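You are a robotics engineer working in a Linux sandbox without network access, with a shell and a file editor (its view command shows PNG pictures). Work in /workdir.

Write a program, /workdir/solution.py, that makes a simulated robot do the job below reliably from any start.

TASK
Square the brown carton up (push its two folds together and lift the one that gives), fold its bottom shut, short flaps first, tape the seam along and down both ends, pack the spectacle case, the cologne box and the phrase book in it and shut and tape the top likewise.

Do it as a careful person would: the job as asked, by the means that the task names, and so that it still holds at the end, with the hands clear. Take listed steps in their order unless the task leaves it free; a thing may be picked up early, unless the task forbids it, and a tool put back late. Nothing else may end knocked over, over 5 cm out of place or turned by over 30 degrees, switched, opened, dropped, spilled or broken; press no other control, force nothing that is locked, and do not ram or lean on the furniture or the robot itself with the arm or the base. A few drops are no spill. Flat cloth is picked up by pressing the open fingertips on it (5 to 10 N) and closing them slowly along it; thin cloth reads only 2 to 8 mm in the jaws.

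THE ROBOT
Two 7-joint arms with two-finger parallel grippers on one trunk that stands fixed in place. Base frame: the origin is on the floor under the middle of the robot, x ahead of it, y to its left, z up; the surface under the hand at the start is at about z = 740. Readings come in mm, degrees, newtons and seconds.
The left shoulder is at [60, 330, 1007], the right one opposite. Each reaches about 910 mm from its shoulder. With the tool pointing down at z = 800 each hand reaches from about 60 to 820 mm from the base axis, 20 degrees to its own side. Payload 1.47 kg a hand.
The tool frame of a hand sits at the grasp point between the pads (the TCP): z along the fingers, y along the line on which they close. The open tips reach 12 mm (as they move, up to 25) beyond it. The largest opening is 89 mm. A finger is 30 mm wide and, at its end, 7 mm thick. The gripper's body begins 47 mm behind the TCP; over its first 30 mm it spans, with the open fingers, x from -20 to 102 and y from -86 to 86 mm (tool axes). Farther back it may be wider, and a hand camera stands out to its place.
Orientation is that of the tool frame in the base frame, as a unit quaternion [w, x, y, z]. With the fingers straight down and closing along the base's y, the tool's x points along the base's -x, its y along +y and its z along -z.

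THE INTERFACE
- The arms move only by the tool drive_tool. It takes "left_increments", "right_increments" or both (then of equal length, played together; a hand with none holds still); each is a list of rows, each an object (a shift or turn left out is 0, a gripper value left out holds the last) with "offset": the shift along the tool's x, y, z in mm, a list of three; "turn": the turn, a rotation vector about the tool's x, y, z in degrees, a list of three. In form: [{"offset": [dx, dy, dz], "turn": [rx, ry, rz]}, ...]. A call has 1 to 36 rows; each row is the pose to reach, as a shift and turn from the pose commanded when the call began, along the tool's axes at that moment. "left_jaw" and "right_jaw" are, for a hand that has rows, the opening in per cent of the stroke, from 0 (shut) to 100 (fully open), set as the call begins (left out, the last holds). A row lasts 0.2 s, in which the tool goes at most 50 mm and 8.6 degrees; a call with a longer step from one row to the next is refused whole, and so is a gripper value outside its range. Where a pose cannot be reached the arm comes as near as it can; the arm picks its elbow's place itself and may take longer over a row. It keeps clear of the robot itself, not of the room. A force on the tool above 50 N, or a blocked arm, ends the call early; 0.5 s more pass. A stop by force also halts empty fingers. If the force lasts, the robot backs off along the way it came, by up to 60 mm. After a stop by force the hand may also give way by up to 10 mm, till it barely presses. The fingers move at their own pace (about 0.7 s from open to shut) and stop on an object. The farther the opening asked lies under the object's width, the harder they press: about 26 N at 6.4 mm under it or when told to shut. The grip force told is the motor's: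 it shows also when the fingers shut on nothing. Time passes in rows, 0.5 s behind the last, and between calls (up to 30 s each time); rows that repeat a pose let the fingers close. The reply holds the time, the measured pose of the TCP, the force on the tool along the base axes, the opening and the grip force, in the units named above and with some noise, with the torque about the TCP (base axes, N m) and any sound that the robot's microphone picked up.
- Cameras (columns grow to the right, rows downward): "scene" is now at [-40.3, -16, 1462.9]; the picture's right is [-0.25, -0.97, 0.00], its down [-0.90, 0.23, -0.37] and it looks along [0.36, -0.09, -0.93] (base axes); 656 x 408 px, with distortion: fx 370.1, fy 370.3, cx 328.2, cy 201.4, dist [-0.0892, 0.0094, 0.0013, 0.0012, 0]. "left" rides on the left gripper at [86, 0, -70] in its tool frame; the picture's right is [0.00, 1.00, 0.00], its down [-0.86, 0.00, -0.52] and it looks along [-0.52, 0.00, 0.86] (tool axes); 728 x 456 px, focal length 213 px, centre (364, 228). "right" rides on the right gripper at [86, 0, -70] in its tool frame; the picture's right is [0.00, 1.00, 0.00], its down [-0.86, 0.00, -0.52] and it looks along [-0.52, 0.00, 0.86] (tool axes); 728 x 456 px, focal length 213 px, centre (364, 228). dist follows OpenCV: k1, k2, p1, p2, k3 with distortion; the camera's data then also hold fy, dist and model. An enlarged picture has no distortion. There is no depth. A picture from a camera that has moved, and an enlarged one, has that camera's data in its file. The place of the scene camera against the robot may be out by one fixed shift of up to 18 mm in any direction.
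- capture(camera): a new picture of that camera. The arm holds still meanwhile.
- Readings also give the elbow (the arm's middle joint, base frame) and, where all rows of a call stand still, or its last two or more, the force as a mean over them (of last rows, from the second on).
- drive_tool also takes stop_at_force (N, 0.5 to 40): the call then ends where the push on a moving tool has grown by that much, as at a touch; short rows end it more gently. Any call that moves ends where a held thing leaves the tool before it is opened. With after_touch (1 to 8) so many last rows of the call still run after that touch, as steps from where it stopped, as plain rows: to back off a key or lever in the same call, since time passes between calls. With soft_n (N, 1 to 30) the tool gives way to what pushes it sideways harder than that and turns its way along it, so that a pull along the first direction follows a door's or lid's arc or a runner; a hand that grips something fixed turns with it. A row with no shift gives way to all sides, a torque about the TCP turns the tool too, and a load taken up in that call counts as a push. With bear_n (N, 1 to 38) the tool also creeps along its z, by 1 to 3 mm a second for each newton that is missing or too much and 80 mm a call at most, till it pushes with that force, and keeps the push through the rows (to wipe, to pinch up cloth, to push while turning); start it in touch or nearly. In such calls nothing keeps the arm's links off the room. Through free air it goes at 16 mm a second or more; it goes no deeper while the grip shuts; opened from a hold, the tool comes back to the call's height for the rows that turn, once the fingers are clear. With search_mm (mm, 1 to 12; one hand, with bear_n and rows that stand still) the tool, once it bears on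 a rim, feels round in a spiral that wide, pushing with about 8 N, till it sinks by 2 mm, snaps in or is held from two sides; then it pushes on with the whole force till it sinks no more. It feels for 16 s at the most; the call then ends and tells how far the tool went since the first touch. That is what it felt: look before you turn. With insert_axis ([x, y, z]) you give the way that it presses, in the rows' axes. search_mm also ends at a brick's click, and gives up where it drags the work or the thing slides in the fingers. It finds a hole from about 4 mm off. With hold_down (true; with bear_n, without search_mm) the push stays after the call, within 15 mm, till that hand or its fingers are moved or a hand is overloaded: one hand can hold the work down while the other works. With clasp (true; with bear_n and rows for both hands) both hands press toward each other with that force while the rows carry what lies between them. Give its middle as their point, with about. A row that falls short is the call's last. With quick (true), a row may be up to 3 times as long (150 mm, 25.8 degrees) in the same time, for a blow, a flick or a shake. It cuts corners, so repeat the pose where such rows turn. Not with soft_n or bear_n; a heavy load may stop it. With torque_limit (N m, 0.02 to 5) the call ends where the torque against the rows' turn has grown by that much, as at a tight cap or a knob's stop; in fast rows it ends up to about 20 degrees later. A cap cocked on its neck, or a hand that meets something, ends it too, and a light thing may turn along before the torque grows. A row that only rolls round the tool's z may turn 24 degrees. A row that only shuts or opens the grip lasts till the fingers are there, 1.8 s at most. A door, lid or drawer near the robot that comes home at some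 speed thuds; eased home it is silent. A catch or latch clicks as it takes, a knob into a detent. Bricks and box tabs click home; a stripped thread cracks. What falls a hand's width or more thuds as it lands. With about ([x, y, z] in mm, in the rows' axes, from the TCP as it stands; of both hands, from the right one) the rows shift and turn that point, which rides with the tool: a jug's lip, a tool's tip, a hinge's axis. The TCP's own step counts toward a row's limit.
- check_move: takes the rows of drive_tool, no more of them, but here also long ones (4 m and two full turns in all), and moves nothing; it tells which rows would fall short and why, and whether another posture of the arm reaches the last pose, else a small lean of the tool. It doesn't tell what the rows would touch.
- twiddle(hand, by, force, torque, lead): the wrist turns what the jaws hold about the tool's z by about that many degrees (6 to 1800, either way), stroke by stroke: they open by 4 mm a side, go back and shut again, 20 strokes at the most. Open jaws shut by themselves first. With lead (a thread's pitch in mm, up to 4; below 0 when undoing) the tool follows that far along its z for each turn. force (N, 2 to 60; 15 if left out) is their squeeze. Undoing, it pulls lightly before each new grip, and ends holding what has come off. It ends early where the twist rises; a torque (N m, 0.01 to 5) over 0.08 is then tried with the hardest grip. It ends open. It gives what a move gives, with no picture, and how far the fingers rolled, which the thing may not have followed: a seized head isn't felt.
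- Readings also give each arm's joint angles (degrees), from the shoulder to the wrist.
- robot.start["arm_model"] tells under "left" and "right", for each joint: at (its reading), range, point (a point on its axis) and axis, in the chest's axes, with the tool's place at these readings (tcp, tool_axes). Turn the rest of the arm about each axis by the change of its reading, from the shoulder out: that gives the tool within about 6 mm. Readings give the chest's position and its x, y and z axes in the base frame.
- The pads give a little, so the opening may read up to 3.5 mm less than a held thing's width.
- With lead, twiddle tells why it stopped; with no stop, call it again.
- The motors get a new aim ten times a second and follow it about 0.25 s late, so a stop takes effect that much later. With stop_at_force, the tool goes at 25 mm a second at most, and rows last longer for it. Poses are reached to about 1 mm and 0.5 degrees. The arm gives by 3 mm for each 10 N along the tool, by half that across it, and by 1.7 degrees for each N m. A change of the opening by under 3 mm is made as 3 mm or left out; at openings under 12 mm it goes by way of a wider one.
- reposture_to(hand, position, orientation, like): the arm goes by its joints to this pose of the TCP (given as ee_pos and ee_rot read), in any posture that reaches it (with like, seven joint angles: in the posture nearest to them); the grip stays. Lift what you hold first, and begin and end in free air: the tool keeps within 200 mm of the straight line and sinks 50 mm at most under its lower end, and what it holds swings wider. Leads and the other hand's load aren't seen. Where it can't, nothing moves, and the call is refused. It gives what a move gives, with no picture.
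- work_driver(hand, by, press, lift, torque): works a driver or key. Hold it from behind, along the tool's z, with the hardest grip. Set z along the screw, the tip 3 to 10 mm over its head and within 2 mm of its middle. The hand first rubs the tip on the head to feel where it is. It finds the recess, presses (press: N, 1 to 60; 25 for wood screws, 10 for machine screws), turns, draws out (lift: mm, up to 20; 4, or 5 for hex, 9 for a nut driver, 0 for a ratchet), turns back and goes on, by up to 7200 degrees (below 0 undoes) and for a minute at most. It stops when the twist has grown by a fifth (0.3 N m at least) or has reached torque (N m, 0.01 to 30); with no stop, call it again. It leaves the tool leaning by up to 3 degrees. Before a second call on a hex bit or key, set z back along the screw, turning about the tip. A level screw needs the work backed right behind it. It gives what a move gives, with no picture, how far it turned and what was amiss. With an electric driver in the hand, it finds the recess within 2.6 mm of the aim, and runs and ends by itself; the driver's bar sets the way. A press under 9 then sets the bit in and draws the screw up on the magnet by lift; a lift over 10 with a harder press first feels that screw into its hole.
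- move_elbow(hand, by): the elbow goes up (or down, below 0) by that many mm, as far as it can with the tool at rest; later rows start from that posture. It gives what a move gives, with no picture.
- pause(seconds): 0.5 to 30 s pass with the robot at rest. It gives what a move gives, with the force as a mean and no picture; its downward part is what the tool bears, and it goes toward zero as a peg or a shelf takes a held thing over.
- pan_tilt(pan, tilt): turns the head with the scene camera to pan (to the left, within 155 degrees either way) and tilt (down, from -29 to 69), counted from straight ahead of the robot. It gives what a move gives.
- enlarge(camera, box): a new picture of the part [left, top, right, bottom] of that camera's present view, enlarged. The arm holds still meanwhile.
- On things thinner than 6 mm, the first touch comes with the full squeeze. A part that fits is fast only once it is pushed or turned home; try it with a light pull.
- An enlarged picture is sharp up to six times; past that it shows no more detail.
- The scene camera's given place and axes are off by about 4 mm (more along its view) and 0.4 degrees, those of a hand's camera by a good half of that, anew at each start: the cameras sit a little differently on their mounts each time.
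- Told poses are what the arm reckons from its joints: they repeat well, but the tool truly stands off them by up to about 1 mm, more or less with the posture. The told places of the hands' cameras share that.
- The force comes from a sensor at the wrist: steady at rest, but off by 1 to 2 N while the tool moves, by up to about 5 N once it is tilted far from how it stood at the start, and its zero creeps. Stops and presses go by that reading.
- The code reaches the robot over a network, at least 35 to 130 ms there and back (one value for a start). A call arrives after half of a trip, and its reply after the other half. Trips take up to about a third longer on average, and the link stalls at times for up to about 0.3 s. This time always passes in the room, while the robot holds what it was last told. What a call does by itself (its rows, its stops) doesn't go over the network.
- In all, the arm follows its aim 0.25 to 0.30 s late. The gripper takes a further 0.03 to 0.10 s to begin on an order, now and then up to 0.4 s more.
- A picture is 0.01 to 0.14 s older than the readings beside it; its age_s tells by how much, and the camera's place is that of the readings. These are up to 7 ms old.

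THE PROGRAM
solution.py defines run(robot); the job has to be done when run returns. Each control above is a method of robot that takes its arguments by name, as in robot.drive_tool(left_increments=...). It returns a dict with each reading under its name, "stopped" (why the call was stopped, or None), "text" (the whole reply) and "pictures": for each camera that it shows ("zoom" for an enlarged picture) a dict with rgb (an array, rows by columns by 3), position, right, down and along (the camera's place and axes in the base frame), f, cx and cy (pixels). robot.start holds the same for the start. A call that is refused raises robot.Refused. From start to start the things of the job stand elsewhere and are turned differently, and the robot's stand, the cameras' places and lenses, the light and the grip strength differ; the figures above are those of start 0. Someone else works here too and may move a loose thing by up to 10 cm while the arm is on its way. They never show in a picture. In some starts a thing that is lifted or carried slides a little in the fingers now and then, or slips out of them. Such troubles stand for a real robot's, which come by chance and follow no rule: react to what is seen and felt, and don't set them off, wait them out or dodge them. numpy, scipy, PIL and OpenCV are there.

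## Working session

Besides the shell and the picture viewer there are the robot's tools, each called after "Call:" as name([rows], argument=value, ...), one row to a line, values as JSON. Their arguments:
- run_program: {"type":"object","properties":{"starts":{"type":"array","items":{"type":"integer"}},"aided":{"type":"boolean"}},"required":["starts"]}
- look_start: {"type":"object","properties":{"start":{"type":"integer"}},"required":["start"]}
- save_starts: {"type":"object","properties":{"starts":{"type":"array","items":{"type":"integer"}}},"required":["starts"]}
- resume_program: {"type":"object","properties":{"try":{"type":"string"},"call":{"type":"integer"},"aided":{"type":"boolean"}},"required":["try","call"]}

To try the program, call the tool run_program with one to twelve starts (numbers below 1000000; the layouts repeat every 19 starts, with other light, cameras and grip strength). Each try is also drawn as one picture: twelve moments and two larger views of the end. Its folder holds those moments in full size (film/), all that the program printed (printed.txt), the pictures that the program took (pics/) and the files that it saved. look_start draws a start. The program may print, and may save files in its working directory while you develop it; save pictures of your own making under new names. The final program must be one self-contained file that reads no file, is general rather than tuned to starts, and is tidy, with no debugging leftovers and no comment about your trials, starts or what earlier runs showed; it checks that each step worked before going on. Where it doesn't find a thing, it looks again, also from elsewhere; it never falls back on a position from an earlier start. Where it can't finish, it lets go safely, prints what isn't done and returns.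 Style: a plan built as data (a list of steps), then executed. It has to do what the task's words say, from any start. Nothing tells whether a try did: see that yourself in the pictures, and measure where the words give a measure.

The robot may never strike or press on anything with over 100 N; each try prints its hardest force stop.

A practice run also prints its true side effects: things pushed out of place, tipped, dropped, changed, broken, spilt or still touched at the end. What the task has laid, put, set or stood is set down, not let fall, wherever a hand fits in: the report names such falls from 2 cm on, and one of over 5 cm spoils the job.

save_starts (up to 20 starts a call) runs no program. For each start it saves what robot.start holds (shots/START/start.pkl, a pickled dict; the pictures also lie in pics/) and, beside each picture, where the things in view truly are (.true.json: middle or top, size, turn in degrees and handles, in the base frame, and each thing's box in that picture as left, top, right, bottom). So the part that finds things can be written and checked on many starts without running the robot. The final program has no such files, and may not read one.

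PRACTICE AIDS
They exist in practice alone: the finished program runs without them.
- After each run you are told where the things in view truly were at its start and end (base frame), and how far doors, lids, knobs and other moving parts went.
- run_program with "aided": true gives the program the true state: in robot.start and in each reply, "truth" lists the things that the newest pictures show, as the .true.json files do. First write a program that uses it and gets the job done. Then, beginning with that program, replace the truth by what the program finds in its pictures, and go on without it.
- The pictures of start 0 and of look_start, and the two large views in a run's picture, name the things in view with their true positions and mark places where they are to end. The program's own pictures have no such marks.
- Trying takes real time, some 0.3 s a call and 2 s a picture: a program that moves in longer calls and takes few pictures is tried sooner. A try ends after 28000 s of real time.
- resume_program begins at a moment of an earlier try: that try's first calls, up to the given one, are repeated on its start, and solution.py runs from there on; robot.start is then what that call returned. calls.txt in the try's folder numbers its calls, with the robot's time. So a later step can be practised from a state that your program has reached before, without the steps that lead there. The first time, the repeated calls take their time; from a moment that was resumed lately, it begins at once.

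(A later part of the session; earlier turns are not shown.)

```bash
cd /workdir && ls && wc -l src/*.py dev/*.py
```

```text
dev
pics
runs
shots
solution.py
src
start0
  108 src/1_geom.py
  230 src/2_arms.py
   36 src/3_shapes.py
  106 src/5_poses.py
  378 src/6_job.py
   44 dev/aik.py
   49 dev/base.py
  136 dev/devbase.py
   32 dev/e1.py
   15 dev/e10.py
   18 dev/e11.py
   10 dev/e12.py
   32 dev/e13.py
   26 dev/e14.py
   19 dev/e15.py
   18 dev/e16.py
    9 dev/e2.py
   24 dev/e3.py
   25 dev/e4.py
   23 dev/e5.py
   28 dev/e6.py
   19 dev/e7.py
   15 dev/e8.py
   22 dev/e9.py
    7 dev/ed.py
   14 dev/endview.py
   11 dev/gunlib.py
   52 dev/hooks.py
   46 dev/kin.py
   18 dev/layouts.py
   24 dev/offline.py
   47 dev/pic.py
   24 dev/sq_exp.py
   27 dev/topview.py
   47 dev/truth_eyes.py
 1739 total
```

```bash
cd /workdir && cat src/1_geom.py src/2_arms.py
```

```text
"""Squares up a flat carton, shuts and tapes its bottom, packs it, shuts and tapes its top.

Lengths are in mm, angles in degrees, forces in N. A thing's frame has its origin on the
table and z up; the carton's y runs along its seam to the robot's left.
"""
import math
import re
from typing import NamedTuple

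import cv2
import numpy as np
from scipy.spatial.transform import Rotation

X, Y, Z = np.eye(3)
SIDE = {'left': 1, 'right': -1}
OTHER = {'left': 'right', 'right': 'left'}
TABLE = 740.0


class Trouble(Exception):
    """A step did not work out."""


def require(condition, complaint):
    if not condition:
        raise Trouble(complaint)


# ------------------------------------------------------------------ geometry

def vec(*values):
    return np.array(values, float)


def unit(v):
    return v / np.linalg.norm(v)


def cos_sin(angle):
    return math.cos(math.radians(angle)), math.sin(math.radians(angle))


def turn(axis, angle):
    return Rotation.from_rotvec(axis * angle, degrees=True).as_matrix()


def turn_between(a, b):
    """Rotation vector from orientation a to b, in a's axes."""
    return Rotation.from_matrix(a.T @ b).as_rotvec(degrees=True)


def axes(z, x):
    """Orientation with this z axis and its x axis as near to x as it can be."""
    z = unit(z)
    x = unit(x - z * (x @ z))
    return np.column_stack([x, np.cross(z, x), z])


def sweep(first, last, step):
    return np.linspace(first, last, max(2, math.ceil(abs(last - first) / step) + 1))


class Pose(NamedTuple):
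    p: np.ndarray
    R: np.ndarray

    def __matmul__(self, other):
        return Pose(self.p + self.R @ other.p, self.R @ other.R)

    def inverse(self):
        return Pose(-self.R.T @ self.p, self.R.T)

    def place(self, points):
        return self.p + points @ self.R.T

    def moved(self, offset):
        return Pose(self.p + offset, self.R)

    def at_height(self, z):
        return Pose(vec(self.p[0], self.p[1], z), self.R)

    def toward(self, other, part):
        rotation = Rotation.from_rotvec(part * turn_between(self.R, other.R), degrees=True)
        return Pose(self.p + part * (other.p - self.p), self.R @ rotation.as_matrix())

    def gap(self, other):
        """Distance and angle to another pose."""
        return np.linalg.norm(other.p - self.p), np.linalg.norm(turn_between(self.R, other.R))

    @property
    def yaw(self):
        return math.degrees(math.atan2(self.R[1, 0], self.R[0, 0]))


def on_table(x, y, yaw=0.0):
    return Pose(vec(x, y, TABLE), turn(Z, yaw))


def fill_in(ways, step, twist):
    """Splits the legs of equally long lists of poses into rows that are played together."""
    rows = [[] for _ in ways]
    for i in range(1, len(ways[0])):
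        gaps = [way[i - 1].gap(way[i]) for way in ways]
        count = max(1, math.ceil(max(max(d / step, a / twist) for d, a in gaps) - 1e-6))
        for row, way in zip(rows, ways):
            row += [way[i - 1].toward(way[i], (k + 1) / count) for k in range(count)]
    return rows


# ------------------------------------------------------------------ the arms

STROKE = 88.7
FINGER_HALF_WIDTH, FINGER_THICKNESS = 15.0, 7.0
WRIST_TO_TCP, EASY_REACH = 247.0, 625.0
TRAVEL_HEIGHT = TABLE + 390
MAST = np.linspace(vec(-90, 0, TABLE), vec(-60, 0, TABLE + 720), 12)
# Weights of shoulder, elbow, wrist, flange axis and TCP; the elbow is point 4, the wrist point 10.
LINK_POINTS = np.array([np.interp(np.arange(16), [0, 4, 10, 11, 15], knot) for knot in np.eye(5)]).T


def tip_reach(opening):
    """How far the fingertips stand out beyond the TCP."""
    return float(np.interp(opening, [0, 20, 44.5, 55, 64, STROKE], [24.5, 25.2, 23.7, 22.3, 20.6, 12.3]))


def fingertips(point, R, opening, x=0.0, y=0.0):
    """Tool pose that has the spot (x, y) of the fingertips' plane at a point."""
    return Pose(point - R @ vec(x, y, tip_reach(opening)), R)


class Arm:
    """Kinematics of one arm, to choose a posture that lasts through a whole way."""

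    def __init__(self, start, hand):
        model, chest = start['arm_model'][hand], np.array(start['chest axes'])
        self.side = SIDE[hand]
        self.at, self.limits = np.array(model['at']), np.array(model['range'])
        self.points = start['chest position'] + np.array(model['point']) @ chest
        self.axes = np.array([unit(a) for a in np.array(model['axis']) @ chest])
        self.tool = Pose(start['chest position'] + np.array(model['tcp']) @ chest,
                         (np.array(model['tool_axes']) @ chest).T)
        self.seeds = np.random.default_rng(0).uniform(
            [-120, -50, -120, 70, -90, -20, -160], [120, 50, 120, 160, 90, 110, 160], (120, 7))

    def in_reach(self, pose):
        """The pose, drawn toward the shoulder as far as the arm's length asks."""
        out = pose.place(-WRIST_TO_TCP * Z) - self.points[1]
        reach = EASY_REACH + 50 * np.linalg.norm(np.cross(unit(out), pose.R[:, 2])) ** 2
        excess = np.linalg.norm(out[:2]) - math.sqrt(reach ** 2 - out[2] ** 2)
        return pose.moved(-max(excess, 0) * unit(out * (X + Y)))

    def aloft(self, pose):
        return self.in_reach(pose.at_height(TRAVEL_HEIGHT))

    def forward(self, joints):
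        """TCP, tool axes, joint points and joint axes for rows of joint angles."""
        R, t = np.tile(np.eye(3), (len(joints), 1, 1)), np.zeros((len(joints), 3))
        points, directions = [], []
        for point, axis, angle in zip(self.points, self.axes, np.radians(joints - self.at).T):
            points.append(R @ point + t)
            directions.append(R @ axis)
            R = R @ Rotation.from_rotvec(angle[:, None] * axis).as_matrix()
            t = points[-1] - R @ point
        return R @ self.tool.p + t, R @ self.tool.R, np.stack(points, 1), np.stack(directions, 1)

    def solve(self, joints, pose, rounds):
        """Least joint motion toward a pose; also gives what is still missing."""
        for _ in range(rounds):
            p, R, points, directions = self.forward(joints)
            error = np.hstack([pose.p - p, 300 * Rotation.from_matrix(pose.R @ R.swapaxes(1, 2)).as_rotvec()])
            jacobian = np.concatenate([np.cross(directions, p[:, None] - points), 300 * directions], 2)
            gram = jacobian.swapaxes(1, 2) @ jacobian + 100 * np.eye(6)
            change = np.degrees(jacobian @ np.linalg.solve(gram, error[..., None]))[..., 0]
            change *= np.minimum(1, 20 / (np.abs(change).max(1, keepdims=True) + 1e-9))
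            joints = np.clip(joints + change, *self.limits.T)
        return joints, np.linalg.norm(error, axis=1)

    def skeleton(self, joints):
        """Points along the links from the shoulder to the TCP, for rows of joint angles."""
        p, R, points, _ = self.forward(joints)
        knots = np.stack([points[:, 1], points[:, 3], points[:, 5], p - WRIST_TO_TCP * R[:, :, 2], p], 1)
        return np.einsum('ij,njk->nik', LINK_POINTS, knots)

    def clearance(self, joints, room, avoid):
        """Least room between the links and the furniture, the robot itself or the points to avoid."""
        skeleton = self.skeleton(joints)
        links, wrist = skeleton[:, 4:-2], skeleton[:, 10]
        beside_column = wrist - skeleton[:, 0]
        beside_column[:, 2] = np.maximum(beside_column[:, 2], 0)
        return np.min([(links[..., 2] - 55 - room.height(links)).min(1),
                       np.linalg.norm(beside_column, axis=1) - 160,
                       np.linalg.norm(links[:, :, None] - avoid, axis=3).min((1, 2)) - 95], 0)

    def follow(self, joints, way):
        """Joint angles, and what is missing, step by step along a way."""
        for pose in way[:1] + fill_in([way], 45, 12)[0]:
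            joints, missing = self.solve(joints, pose, 4)
            yield joints, missing

    def posture_for(self, way, present, room, avoid=MAST):
        """Merit and joint angles of the best posture in which to begin a way that ends clear of some points."""
        first, missing = self.solve(np.vstack([present, self.seeds]), way[0], 40)
        first = first[missing < 2]
        if not len(first):
            return -math.inf, None
        merit = np.full(len(first), 30.0)
        for joints, missing in self.follow(first, way):
            to_limit = np.minimum(joints - self.limits[:, 0], self.limits[:, 1] - joints).min(1)
            merit = np.min([merit, to_limit, self.clearance(joints, room, MAST) / 2, 30 - 10 * missing], 0)
        merit = np.minimum(merit, self.clearance(joints, room, avoid) / 2)
        for part in np.linspace(0.1, 0.9, 9):
            swung = present + part * (first - present)
            skeleton = self.skeleton(swung)
            tcp, wrist = skeleton[:, -1], skeleton[:, 10]
            lowest = np.minimum(tcp[:, 2] - np.maximum(room.height(tcp), TABLE + 240), wrist[:, 2] - TABLE - 280)
            merit = np.min([merit, lowest - 40, self.clearance(swung, room, MAST) + 20], 0)
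        merit -= 0.02 * np.abs(first - present).sum(1)
        return merit.max(), first[merit.argmax()]


class Hands:
    """Moves both hands through poses given in the base frame."""

    def __init__(self, robot):
        self.robot, self.reply = robot, robot.start
        self.arms = {hand: Arm(robot.start, hand) for hand in SIDE}
        self.aim = {hand: self.pose(hand) for hand in SIDE}
        self.zero = {hand: np.zeros(3) for hand in SIDE}
        self.holding, self.heard = set(), []

    def call(self, name, **arguments):
        try:
            reply = getattr(self.robot, name)(**arguments)
        except self.robot.Refused as refusal:
            raise Trouble(f'{name} was refused: {refusal}') from refusal
        if 'left_ee_pos' in reply:
            self.reply = reply
        for sounds in re.findall(r'heard:(.*)', reply['text']):
            self.heard += re.findall(r'[a-z]+', sounds)
        return reply

    def pose(self, hand):
        w, x, y, z = self.reply[hand + '_ee_rot']
        return Pose(np.array(self.reply[hand + '_ee_pos']), Rotation.from_quat([x, y, z, w]).as_matrix())

    def joints(self, hand):
        return np.array(self.reply[hand + '_joint angles'])

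    def opening(self, hand):
        return self.reply[hand + '_width']

    def force(self, hand):
        return np.array(self.reply[hand + '_contact_force']) - self.zero[hand]

    def wait(self, seconds):
        self.call('pause', seconds=seconds)

    def tare(self, *hands):
        self.wait(0.5)
        for hand in hands:
            self.zero[hand] = self.zero[hand] + self.force(hand)

    def play(self, rows, openings=None, **options):
        """Plays equally long lists of poses; tells whether a touch ended them."""
        count = len(next(iter(rows.values())))
        jaws = {hand + '_jaw': min(100.0, 100 * width / STROKE) for hand, width in (openings or {}).items()}
        for first in range(0, count, 36):
            increments = {hand + '_increments': [{'offset': (self.aim[hand].inverse() @ pose).p.tolist(),
                                                  'turn': turn_between(self.aim[hand].R, pose.R).tolist()}
                                                 for pose in poses[first:first + 36]]
                          for hand, poses in rows.items()}
            reply = self.call('drive_tool', **increments, **(jaws if first == 0 else {}), **options)
            stop = reply['stopped']
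            if not stop and 'out of reach' not in reply['text']:
                self.aim.update({hand: poses[:first + 36][-1] for hand, poses in rows.items()})
                continue
            wanted = {hand: rows.get(hand, [self.aim[hand]] * count) for hand in SIDE}
            self.aim = {hand: self.pose(hand) for hand in SIDE}
            if stop and 'changed' in stop:
                return True
            # Open fingers that come off the flaps are reported like a lost load.
            where = re.search(r'stopped in row (\d+) \((\w+) hand\): the held thing left', reply['text'])
            require(where and where[2] not in self.holding, stop or 'a pose is out of reach')
            row = min(first + int(where[1]), count) - 1
            return self.move({hand: poses[row:] for hand, poses in wanted.items()}, 45, 8, **options)
        return False

    def move(self, ways, step=35, twist=7, openings=None, **options):
        """Takes each hand through its pose or list of poses."""
        ways = {hand: [self.aim[hand]] + ([way] if isinstance(way, Pose) else list(way))
                for hand, way in ways.items()}
        return self.play(dict(zip(ways, fill_in(list(ways.values()), step, twist))), openings, **options)

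    def shift(self, offsets, step=35, **options):
        return self.move({hand: self.aim[hand].moved(offset) for hand, offset in offsets.items()}, step, **options)

    def set_jaws(self, openings):
        self.play({hand: [self.aim[hand]] for hand in openings}, openings)

    def press(self, directions, newtons, stiffness, reach=25):
        """Feeds each hand along its direction till it pushes with that force."""
        fed = dict.fromkeys(directions, 0.0)
        for _ in range(14):
            lack = {hand: newtons + self.force(hand) @ way for hand, way in directions.items()}
            if max(map(abs, lack.values())) < 0.7 + 0.1 * newtons:
                return
            feed = {hand: float(np.clip(lack[hand] / stiffness, -6, 6)) for hand in directions}
            fed = {hand: fed[hand] + feed[hand] for hand in directions}
            require(max(fed.values()) < reach, 'nothing pushes back where the carton should be')
            self.play({hand: [self.aim[hand].moved(feed[hand] * way * part) for part in (0.5, 1, 1, 1)]
                       for hand, way in directions.items()})
        raise Trouble('the push does not settle')

    def rise(self, *hands):
        low = [hand for hand in hands if self.aim[hand].p[2] < TRAVEL_HEIGHT - 1]
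        if low:
            self.move({hand: self.arms[hand].aloft(self.aim[hand]) for hand in low}, 45)

    def posture_for(self, hand, way, room, avoid=MAST):
        arm = self.arms[hand]
        return arm.posture_for([arm.aloft(way[0])] + way, self.joints(hand), room, avoid)

    def foresee(self, hand, way):
        """Where the arm's links will be at the end of a way."""
        arm = self.arms[hand]
        *_, (joints, _) = arm.follow(self.joints(hand)[None], [self.aim[hand]] + way)
        return arm.skeleton(joints)[0]

    def begin(self, hand, way, room, avoid=MAST):
        """Brings a hand high over the first pose of a way, in a posture that suits all of it."""
        joints = self.posture_for(hand, way, room, avoid)[1]
        require(joints is not None, f'the {hand} hand cannot get there')
        entry = self.arms[hand].aloft(way[0])
        x, y, z, w = Rotation.from_matrix(entry.R).as_quat().tolist()
        reply = self.call('reposture_to', hand=hand, position=entry.p.tolist(), orientation=[w, x, y, z],
                          like=joints.tolist())
        self.aim[hand] = self.pose(hand) if reply['stopped'] else entry
        require(not reply['stopped'], reply['stopped'])
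```

```bash
cd /workdir && cat src/3_shapes.py src/5_poses.py
```

```text
# ------------------------------------------------------------------ the things

HALF_LENGTH, HALF_WIDTH, HALF_BOARD = 107.0, 72.0, 1.75
SHORT_HINGE, SHORT_FLAP, LONG_HINGE, LONG_FLAP = 44.0, 66.0, 48.0, 70.0
LONG_PANEL, SHORT_PANEL = 210.0, 140.0
# Height of the walls' middle in each attitude, and of the floor inside.
LYING, BOTTOM_UP, TOP_UP, FLOOR = 73.0, 119.0, 50.0, 8.0
ROLLER = 12.0


class Item(NamedTuple):
    size: tuple      # length, width, height
    depth: float     # how far the fingertips reach down its sides
    seat: tuple      # its place along the carton and its height there
    hand_at: float   # the hand's place along the carton, where its camera clears the flaps


ITEMS = {
    'spectacle case': Item((150, 54, 34), 13, (0, FLOOR), 22),
    'cologne box': Item((100, 56, 36), 24, (48, FLOOR + 34), 30),
    'phrase book': Item((84, 58, 26), 19, (-53, FLOOR + 34), -34),
}


class Room(NamedTuple):
    """The free part of the table; what stands beyond it is kept well clear of."""
    front: float
    back: float
    left: float

    def height(self, points):
        x, y = points[..., 0], points[..., 1]
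        behind = np.clip(1.7 * (x - self.back), 60, 275)
        return TABLE + np.where((x > self.front + 330) & (y > self.left - 35), 340, behind)


# ------------------------------------------------------------------ hand poses in the carton's frame

DOWN = axes(-Z, X)
FOLD_OPENING, CLASP_OPENING = 44.5, 44.5


def from_end(hand, elevation):
    """Pointing at the carton from the hand's own end, the camera on top."""
    c, s = cos_sin(elevation)
    return axes(-(c * SIDE[hand] * Y + s * Z), Z)


def leaning(hand, lean):
    """Pointing down and a little inward, the camera on the outside."""
    return turn(X, -SIDE[hand] * lean) @ axes(-Z, SIDE[hand] * Y)


ASLANT = turn(Z, 42) @ from_end('left', 32)


def on_folds(hand, long_slope, short_slope, gap=0.0):
    """Fingers' edges on a fold of the flat carton, whose lower panels rise at these slopes."""
    side, panel, slope, other = ((1, LONG_PANEL, long_slope, short_slope) if hand == 'left' else
                                 (-1, SHORT_PANEL, short_slope, long_slope))
    c, s = cos_sin(slope)
    bulge = 2.4 * cos_sin((long_slope + short_slope) / 2)[1] + gap
    fold = vec(0, (SHORT_PANEL - LONG_PANEL) / 2 + side * (panel * c + bulge), 4 + panel * s)
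    R = leaning(hand, max(0, other - 60))
    return fingertips(fold + min(11, fold[2] - 2) * R[:, 2], R, FOLD_OPENING, -FINGER_HALF_WIDTH)


def on_end_wall(hand, height, roll, gap=0.0):
    """Fingertips on an end wall, rolled about the carton's long axis."""
    rolled = turn(Y, roll)
    point = height * Z + rolled @ vec(0, SIDE[hand] * (HALF_LENGTH + HALF_BOARD + gap), 20)
    return fingertips(point, rolled @ from_end(hand, 50), CLASP_OPENING, FINGER_HALF_WIDTH)


def on_flap(hinge, way, angle, radius, R, opening=0.0):
    """A fingertip behind a flap that is tilted by an angle toward a way."""
    c, s = cos_sin(angle)
    normal = s * Z - c * way
    thickness = FINGER_THICKNESS / 2 if opening else FINGER_THICKNESS
    stand_off = HALF_BOARD + FINGER_HALF_WIDTH * abs(normal @ R[:, 0]) + thickness * abs(normal @ R[:, 1])
    return fingertips(hinge + radius * (c * Z + s * way) + stand_off * normal, R, opening)


def on_short_bottom_flap(hand, angle):
    way = -SIDE[hand] * Y
    return on_flap((BOTTOM_UP + SHORT_HINGE) * Z - HALF_LENGTH * way, way, angle, 45, leaning(hand, 17))


def on_long_bottom_flap(hand, angle):
    """The left hand folds the near flap, the right the far one."""
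    way = SIDE[hand] * X
    return on_flap(vec(0, -5 * SIDE[hand], BOTTOM_UP + LONG_HINGE) - HALF_WIDTH * way, way, angle, 52, leaning(hand, 35))


def on_short_top_flap(hand, angle):
    """The right hand is open, so that its second finger comes down on the left flap."""
    hinge = vec(0, SIDE[hand] * HALF_LENGTH, TOP_UP + SHORT_HINGE)
    if hand == 'left':
        return on_flap(hinge - 15 * X, -Y, angle, 42, from_end(hand, 35))
    spread = (STROKE + FINGER_THICKNESS) / 2
    radius = np.interp(angle, [55, 78], [45, HALF_LENGTH - spread])
    return on_flap(hinge + 20 * X, Y, angle, radius, DOWN, STROKE).moved(spread * Y)


def on_long_top_flap(hand, angle):
    """As at the bottom; while it still leans outward, the flap is pushed by its edge."""
    R, along = (turn(Z, 25) @ from_end(hand, 40), 20) if hand == 'left' else (from_end(hand, 45), -30)
    way = SIDE[hand] * X
    pose = on_flap(vec(0, along, TOP_UP + LONG_HINGE) - HALF_WIDTH * way, way, max(angle, 0), 55, R)
    c, s = cos_sin(min(angle, 0))
    return pose.moved(LONG_FLAP * (s * way + (c - 1) * Z))


def inside_long_flap(hand, angle):
    way = -SIDE[hand] * X
    return on_flap(vec(0, 12 * SIDE[hand], TOP_UP + LONG_HINGE) + HALF_WIDTH * way, way, angle, 55, from_end(hand, 55))


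def astride_seam(top, along):
    return fingertips(vec(0, along, top), ASLANT, STROKE, -FINGER_HALF_WIDTH)


# The gun's frame lies under its roller, x pointing away from the handle.
ROLLER_IN_GUN = Pose(28.5 * Z, np.eye(3))
GRIP_IN_GUN = Pose(vec(-197, 33.8, 31.5), axes(X - Z, X + Z))
GRIP_AT_ROLLER = ROLLER_IN_GUN.inverse() @ GRIP_IN_GUN


def carrying_gun(along, height):
    """The gun half way between lying and taping."""
    return Pose(vec(130, along, height), turn(Y, 45)) @ GRIP_AT_ROLLER


def taping(along, height, lean, push=np.zeros(3)):
    """Tool pose that has the roller at a place over the seam, and bears on it with a push."""
    c, s = cos_sin(lean)
    tool = Pose(vec(0, along, height), axes(X, s * Y - c * Z)) @ GRIP_AT_ROLLER
    lever = (vec(0, along, height) - tool.p) / 1000
    give = 0.2 * push + 1000 * np.cross(math.radians(1.7) * np.cross(lever, push), lever)
    return tool.moved(give)
```

```bash
cd /workdir && cat src/6_job.py
```

```text
# ------------------------------------------------------------------ the steps

class Job:
    def __init__(self, robot):
        self.hands = Hands(robot)
        self.eyes = Eyes(self.hands)
        self.room = Room(200.0, 550.0, 120.0)
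        self.things = {}
        self.carton = self.site = self.gun_home = None

    # -- helpers

    def enter(self, ways, openings, avoid=MAST):
        """Brings hands over the first poses of their ways, by way of the travel height."""
        hands = self.hands
        hands.rise(*ways)
        for hand, way in ways.items():
            hands.begin(hand, way, self.room, avoid)
        hands.move({hand: way[0] for hand, way in ways.items()}, 45, openings=openings)

    def park(self, *which):
        self.hands.rise(*SIDE)
        for hand in which:
            rest = Pose(vec(230, 540 * SIDE[hand], TRAVEL_HEIGHT), DOWN)
            if self.hands.aim[hand].gap(rest)[0] > 10:
                self.enter({hand: [rest]}, {hand: STROKE})

    def in_carton(self, local):
        return [self.carton @ pose for pose in local]

    def aim_at_carton(self, shape, hover):
        """Looks from the hover poses till the carton is found where the hands are aimed."""
        for _ in range(4):
            before, self.carton = self.carton, self.eyes.locate(shape, self.carton, list(hover))
            self.hands.move({hand: self.carton @ pose for hand, pose in hover.items()})
            distance, angle = before.gap(self.carton)
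            if distance < 12 and angle < 5:
                return
        raise Trouble('the carton does not stay put')

    def approach_carton(self, shape, local, openings, height=90):
        """Takes the hands over the first of their poses in the carton's frame, and looks."""
        hover = {hand: way[0].moved(height * Z) for hand, way in local.items()}
        self.enter({hand: self.in_carton([hover[hand]] + way) for hand, way in local.items()}, openings)
        self.aim_at_carton(shape, hover)

    def follow(self, local, step=35, **options):
        return self.hands.move({hand: self.in_carton([way] if isinstance(way, Pose) else way)
                                for hand, way in local.items()}, step, **options)

    def carry_carton(self, frames, step, **options):
        """Moves the carton's frame through poses, both hands riding with it."""
        grips = {hand: self.carton.inverse() @ self.hands.aim[hand] for hand in SIDE}
        rows = fill_in([[self.carton] + frames], step, 3)[0]
        touched = self.hands.move({hand: [frame @ grip for frame in rows] for hand, grip in grips.items()}, **options)
        self.carton = frames[-1]
        return touched

    def inward(self):
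        return {hand: -side * self.carton.R[:, 1] for hand, side in SIDE.items()}

    # -- the carton's body

    def survey(self):
        self.park(*SIDE)
        self.carton, self.things, self.room = self.eyes.survey()
        self.gun_home = self.things['tape gun']
        self.site = choose_site(self.carton, self.things, self.room)

    def slide_flat(self):
        """Slides the flat carton to where both folds and all later steps have room."""
        hands = self.hands
        rest = {hand: fingertips(vec(0, 130 * side, 14), from_end(hand, 65), FOLD_OPENING, -FINGER_HALF_WIDTH)
                for hand, side in SIDE.items()}
        self.approach_carton('flat', {hand: [pose, self.carton.inverse() @ self.site @ pose] for hand, pose in rest.items()},
                             dict.fromkeys(SIDE, FOLD_OPENING), 130)
        hands.tare(*SIDE)
        self.follow(rest, 20)
        hands.press(dict.fromkeys(SIDE, -Z), 8, 3.5)
        self.carry_carton([self.site], 8)
        hands.shift(dict.fromkeys(SIDE, 60 * Z), 15)

    def square_up(self):
        """Pushes the folds together, lifts the left one and bends the creases past square."""
        hands = self.hands

        def folds(*slopes, gap=0.0):
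            knots = [np.linspace(a, b, 9)[1:] for a, b in zip(slopes, slopes[1:])]
            return {hand: [on_folds(hand, *pair, gap) for pair in (np.vstack(knots) if knots else slopes)] for hand in SIDE}

        beside = {hand: on_folds(hand, 0, 0, 9) for hand in SIDE}
        whole = folds((0, 0), (63, 63), (8, 72))
        self.approach_carton('flat', {hand: [beside[hand]] + whole[hand] for hand in SIDE},
                             dict.fromkeys(SIDE, FOLD_OPENING), 110)
        hands.tare(*SIDE)
        self.follow({hand: pose.moved(8 * Z) for hand, pose in beside.items()}, 20)
        self.follow(beside, 3)
        hands.press(self.inward(), 22, 3.3)
        self.carton = self.carton.moved(np.mean([hands.pose(hand).p - (self.carton @ beside[hand]).p for hand in SIDE], 0)
                                        @ self.carton.R[:, 1] * self.carton.R[:, 1])
        hands.shift({'left': 36 * Z + 2 * self.inward()['left']}, 2)
        self.follow(folds((13, 2), (25, 8)), 6)
        span = np.linalg.norm(hands.pose('left').p - hands.pose('right').p)
        print('span', span)
        self.follow(folds((25, 8), (45, 45), (63, 63)), 10)
        hands.wait(15)
        self.follow(folds((63, 63), (45, 41), (8, 72)), 10)
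        hands.shift({hand: -25 * way for hand, way in self.inward().items()}, 3)
        self.carton = self.carton @ Pose(52 * Y, np.eye(3))

    def roll(self, shape, before, after):
        """Clasps the end walls and gives the carton a quarter turn away from the robot."""
        hands = self.hands
        aloft, rolls = 160.0, sweep(-45, 45, 5)
        gap = 32 if shape == 'tube' else 18
        to_site = self.carton.inverse() @ self.site
        self.approach_carton(shape, {hand: [on_end_wall(hand, before, -45, gap)]
                                     + [to_site @ on_end_wall(hand, aloft, roll) for roll in rolls[::3]]
                                     + [to_site @ on_end_wall(hand, after, 45, 18)] for hand in SIDE},
                             dict.fromkeys(SIDE, CLASP_OPENING), 130)
        hands.tare(*SIDE)
        self.follow({hand: on_end_wall(hand, before, -45, gap) for hand in SIDE}, 20)
        self.follow({hand: on_end_wall(hand, before, -45, -2) for hand in SIDE}, 3)
        hands.press(self.inward(), 12, 2.5)
        self.carry_carton([self.carton.moved(20 * Z), self.site.moved((aloft - before) * Z)], 10)
        axis = Pose(before * Z, np.eye(3))
        self.carton = self.carton @ axis
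        self.carry_carton([self.carton @ Pose(np.zeros(3), turn(Y, 90))], 10)
        require(all(hands.force(hand) @ way < -4 for hand, way in self.inward().items()), 'the carton slipped out')
        hands.shift(dict.fromkeys(SIDE, (after + 9 - aloft) * Z), 10)
        hands.shift(dict.fromkeys(SIDE, -20 * Z), 1.5, stop_at_force=3)
        self.carton = self.site
        hands.shift({hand: -20 * way for hand, way in self.inward().items()}, 4)

    # -- the flaps

    def shut_bottom(self):
        """Folds opposite flaps together; the short ones go far in, so that they stay down."""
        hands = self.hands

        def arcs(on_flap, first, last):
            return {hand: [on_flap(hand, angle) for angle in sweep(first, last, 7)] for hand in SIDE}

        short, long = arcs(on_short_bottom_flap, -22, 150), arcs(on_long_bottom_flap, -22, 86)
        across = {hand: [on_short_bottom_flap(hand, 70).moved(100 * Z), long[hand][0].moved(60 * Z), long[hand][0]]
                  for hand in SIDE}
        self.approach_carton('upended', {hand: short[hand] + across[hand] + long[hand] for hand in SIDE},
                             dict.fromkeys(SIDE, 0))
        hands.tare(*SIDE)
        self.follow({hand: way[0] for hand, way in short.items()}, 15)
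        self.follow(short)
        peek(self, 'short')
        hands.press({hand: -way for hand, way in self.inward().items()}, 9, 2)
        peek(self, 'spread')
        self.follow(arcs(on_short_bottom_flap, 150, 70))
        self.follow(across, 20)
        peek(self, 'across')
        require(not self.follow(long, stop_at_force=16), 'the long flaps are blocked')
        peek(self, 'long')
        hands.shift(dict.fromkeys(SIDE, -8 * Z), 2)
        peek(self, 'pressed')
        hands.wait(20)
        self.follow(arcs(on_long_bottom_flap, 84, 35))
        hands.shift(dict.fromkeys(SIDE, 60 * Z))

    def shut_top(self):
        """Folds the short flaps, and holds them down till a long flap lies over them."""
        hands = self.hands
        angles = {'left': [*sweep(-22, 55, 7), *np.linspace(60, 99, 7), *[99] * 7],
                  'right': [*sweep(-22, 55, 7), *[55] * 7, *np.linspace(60, 94, 7)]}
        short = {hand: [on_short_top_flap(hand, angle) for angle in angles[hand]] for hand in SIDE}

        def long(hand, first, last):
            return [on_long_top_flap(hand, angle) for angle in sweep(first, last, 7)]

        wide = {hand: on_long_top_flap(hand, -55).moved(-20 * side * X) for hand, side in SIDE.items()}
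        round_corner = [short['left'][-1].moved(vec(0, 25, 45)), short['left'][-1].moved(vec(0, 100, 50)),
                        wide['left'].moved(vec(0, 120, 20)), wide['left']]
        over_the_top = [short['right'][-1].moved(vec(5, 0, 110)), short['right'][-1].moved(vec(40, -50, 110)),
                        wide['right'].at_height(TOP_UP + 190), wide['right']]
        self.approach_carton('flared', {'left': short['left'] + round_corner + long('left', -55, 90),
                                        'right': short['right'] + over_the_top + long('right', -55, 90)},
                             {'left': 0, 'right': STROKE})
        hands.tare(*SIDE)
        self.follow({hand: way[0] for hand, way in short.items()}, 15)
        self.follow(short)
        peek(self, 'short')
        hands.shift({'right': -8 * Z}, 3)
        hands.press({'right': -Z}, 16, 2.5)
        self.follow({'left': round_corner}, 20)
        peek(self, 'held')
        require(not self.follow({'left': long('left', -55, 62)}, stop_at_force=16), 'the near long flap is blocked')
        peek(self, 'near 62')
        self.follow({'right': over_the_top[:2]}, 15)
        peek(self, 'left alone')
        self.follow({'left': long('left', 62, 90)})
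        hands.press({'left': -Z}, 14, 2.5)
        peek(self, 'near')
        self.follow({'right': over_the_top[2:]}, 25, openings={'right': 0})
        require(not self.follow({'right': long('right', -55, 86)}, stop_at_force=16), 'the far long flap is blocked')
        hands.shift({'right': -8 * Z}, 2)
        peek(self, 'far')
        hands.wait(20)
        self.follow({hand: long(hand, 84, 35) for hand in SIDE})
        hands.shift(dict.fromkeys(SIDE, 60 * Z))

    def flare_flaps(self):
        """Bends the long flaps outward, so that the gripper's knuckles fit between them."""
        ways = {hand: [inside_long_flap(hand, angle) for angle in sweep(-18, 90, 7)] for hand in SIDE}
        self.approach_carton('open', ways, dict.fromkeys(SIDE, 0))
        self.follow({hand: way[0] for hand, way in ways.items()}, 15)
        self.follow(ways)
        self.follow({hand: way[:6:-1] for hand, way in ways.items()})
        self.hands.shift(dict.fromkeys(SIDE, 80 * Z))

    # -- the tape

    def take_gun(self):
        hands = self.hands
        gun, over = self.things['tape gun'], GRIP_IN_GUN.moved(130 * Z)
        for _ in range(4):
            before, gun = gun, self.eyes.locate('tape gun', gun, ['right'])
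            hands.move({'right': gun @ over})
            if before.gap(gun)[0] < 12:
                break
        self.things['tape gun'] = gun
        hands.tare('right')
        hands.move({'right': gun @ GRIP_IN_GUN}, 15)
        hands.set_jaws({'right': 0})
        require(17 < hands.opening('right') < 28, "the gun's handle is not in the fingers")
        hands.holding.add('right')
        hands.move({'right': gun @ over}, 15)

    def put_gun_back(self):
        hands = self.hands
        home = self.gun_home @ GRIP_IN_GUN
        hands.move({'right': [home.moved(130 * Z), home.moved(10 * Z)]}, 25)
        hands.shift({'right': -20 * Z}, 1.5, stop_at_force=4)
        hands.holding.discard('right')
        hands.set_jaws({'right': 62})
        hands.shift({'right': 100 * Z}, 20)
        self.things['tape gun'] = self.gun_home

    def tape(self, shape, middle):
        """One strip: up the left end, along the seam, down the right end, cut on the blade."""
        hands = self.hands
        top = middle + LONG_HINGE + HALF_BOARD
        end, seam, low = HALF_LENGTH + HALF_BOARD, top + ROLLER, top - 58
        wall = end + ROLLER
        to_left_end = [carrying_gun(-wall - 60, top + 85), carrying_gun(wall + 35, top + 85), taping(wall + 40, top, 0),
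                       taping(wall + 12, low, 0)]
        off_right_end = [taping(-wall - 35, low + 10, 36), taping(-wall - 35, top, 36), to_left_end[0]]
        aside, hover = astride_seam(top + 58, 20).moved(-110 * X), astride_seam(top + 58, -55)
        pick_up = [self.things['tape gun'] @ GRIP_IN_GUN.moved(height * Z) for height in (130, 0, 130)]
        there = pick_up + self.in_carton(to_left_end)
        back = self.in_carton([taping(end, seam, 0), taping(20, seam, 55), taping(-wall, seam, 55), taping(-wall, low, 55)]
                              + off_right_end) + pick_up[:2]
        hands.rise(*SIDE)
        self.enter({'right': there + back}, {'right': 62})
        self.enter({'left': self.in_carton([aside, hover, astride_seam(top, -55)])}, {'left': STROKE},
                   np.vstack([MAST, hands.foresee('right', there)]))
        self.take_gun()
        self.follow({'right': to_left_end[:3]}, 25)
        self.aim_at_carton(shape, {'left': aside, 'right': to_left_end[2]})
        self.follow({'left': hover})
        hands.tare(*SIDE)
        self.follow({'left': astride_seam(top + 2, -55)}, 6)
        hands.press({'left': -Z}, 18, 3.5)

        along = self.carton.R[:, 1]
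        hands.heard.clear()
        self.follow({'right': to_left_end[2:] + [taping(wall, low, 0)]}, 15)
        hands.press({'right': -along}, 8, 0.8)
        hands.shift({'right': (top - 12 - low) * Z}, 4)
        peek(self, ('wall 1', ''.join(h[0] for h in hands.heard)))
        hands.shift({'right': (12 + ROLLER - 2) * Z}, 3)
        peek(self, ('up', len(hands.heard)))
        self.follow({'right': taping(end - 14, seam - 2, 0)}, 3)
        peek(self, ('in', len(hands.heard)))
        hands.press({'right': -Z}, 10, 3.5)
        peek(self, ('pressed', len(hands.heard)))
        hands.shift({'right': -16 * along}, 4)
        peek(self, ('corner', len(hands.heard)))
        sunk = (self.carton.inverse() @ hands.aim['right']).p[2] - taping(0, seam, 0, -10 * Z).p[2]
        print('sunk', sunk)
        seam += sunk
        self.follow({'left': astride_seam(top + 40, -55)}, 10)
        self.follow({'left': aside})
        self.follow({'right': [taping(place, seam, np.interp(place, [-20, 80], [55, 0]), -9 * Z)
                               for place in sweep(76, -80, 6)]}, 12)
        peek(self, ('seam', ''.join(h[0] for h in hands.heard)))
        self.follow({'left': [astride_seam(top + 50, 62), astride_seam(top + 15, 62)]})
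        self.follow({'left': astride_seam(top + 1, 62)}, 4)
        hands.press({'left': -Z}, 16, 3.5)
        self.follow({'right': [taping(-end + 4, seam, 55, -9 * Z), taping(-end - 7, top + 8, 55), taping(-wall, top - 8, 55)]}, 4)
        peek(self, ('corner 2', ''.join(h[0] for h in hands.heard)))
        hands.press({'right': along}, 8, 0.9)
        hands.shift({'right': (low - top + 8) * Z}, 4)
        peek(self, ('wall 2', ''.join(h[0] for h in hands.heard)))
        self.follow({'right': [taping(-wall, low, lean, 4 * Y) for lean in sweep(55, 36, 2)]})
        peek(self, ('cut', ''.join(h[0] for h in hands.heard)))
        self.follow({'right': off_right_end}, 15)
        self.follow({'left': astride_seam(top + 40, 62)}, 10)
        self.follow({'left': aside})
        self.put_gun_back()

    # -- packing

    def pack(self, name):
        hands, item = self.hands, ITEMS[name]
        _, width, height = item.size
        camera = -math.copysign(1, item.hand_at)
        grip = fingertips(vec(camera * (item.hand_at - item.seat[0]), 0, height - item.depth), DOWN, width)
        seated = Pose(vec(0, *item.seat), turn(Z, 90 * camera)) @ grip
        above = seated.at_height(235)

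        def way(hand, thing):
            in_reach, at = hands.arms[hand].in_reach, thing @ grip
            return [in_reach(at.moved(110 * Z)), at.moved(45 * Z), at, at.moved(45 * Z),
                    in_reach(at.at_height(TABLE + 235)), self.carton @ above, self.carton @ seated]

        hands.rise(*SIDE)
        hand, thing = max(((hand, self.things[name] @ Pose(np.zeros(3), turn(Z, yaw))) for hand in SIDE for yaw in (0, 180)),
                          key=lambda choice: hands.posture_for(choice[0], way(*choice), self.room)[0])
        self.park(OTHER[hand])
        self.enter({hand: way(hand, thing)}, {hand: width + 18})
        for _ in range(4):
            before, thing = thing, self.eyes.locate(name, thing, [hand])
            hands.move({hand: way(hand, thing)[0]})
            if before.gap(thing)[0] < 12:
                break
        self.things[name] = thing
        hands.tare(hand)
        hands.move({hand: way(hand, thing)[1:3]}, 15)
        hands.set_jaws({hand: width - 7})
        print('width', hands.opening(hand))
        require(abs(hands.opening(hand) - width) < 5, f'the {name} is not in the fingers')
        hands.holding.add(hand)
        hands.move({hand: way(hand, thing)[3:6]}, 22)
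        self.aim_at_carton('flared', {hand: above})
        self.follow({hand: seated.moved(16 * Z)}, 15)
        self.follow({hand: seated.moved(-8 * Z)}, 1.5, stop_at_force=4)
        print('seated at', (self.carton.inverse() @ hands.pose(hand)).p - seated.p)
        hands.holding.discard(hand)
        hands.set_jaws({hand: width + 7})
        self.follow({hand: above}, 15)

    def finish(self):
        self.park(*SIDE)


PLAN = [
    ('find the things', Job.survey),
    ('slide the flat carton clear', Job.slide_flat),
    ('square the carton up', Job.square_up),
    ('stand it bottom up', Job.roll, 'tube', LYING, BOTTOM_UP),
    ('fold the bottom shut', Job.shut_bottom),
    ('tape the bottom', Job.tape, 'bottom folded', BOTTOM_UP),
    ('lay it on its side', Job.roll, 'bottom taped', BOTTOM_UP, LYING),
    ('stand it top up', Job.roll, 'on its side', LYING, TOP_UP),
    ('spread the top flaps', Job.flare_flaps),
    *[(f'pack the {name}', Job.pack, name) for name in ITEMS],
    ('fold the top shut', Job.shut_top),
    ('tape the top', Job.tape, 'top folded', TOP_UP),
    ('take the hands clear', Job.finish),
]


def run(robot):
    job = Job(robot)
    for number, (title, step, *arguments) in enumerate(PLAN):
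        try:
            step(job, *arguments)
        except Trouble as trouble:
            print(f'Could not {title}: {trouble}.')
            print('Not done: ' + '; '.join(entry[0] for entry in PLAN[number:]) + '.')
            return
```

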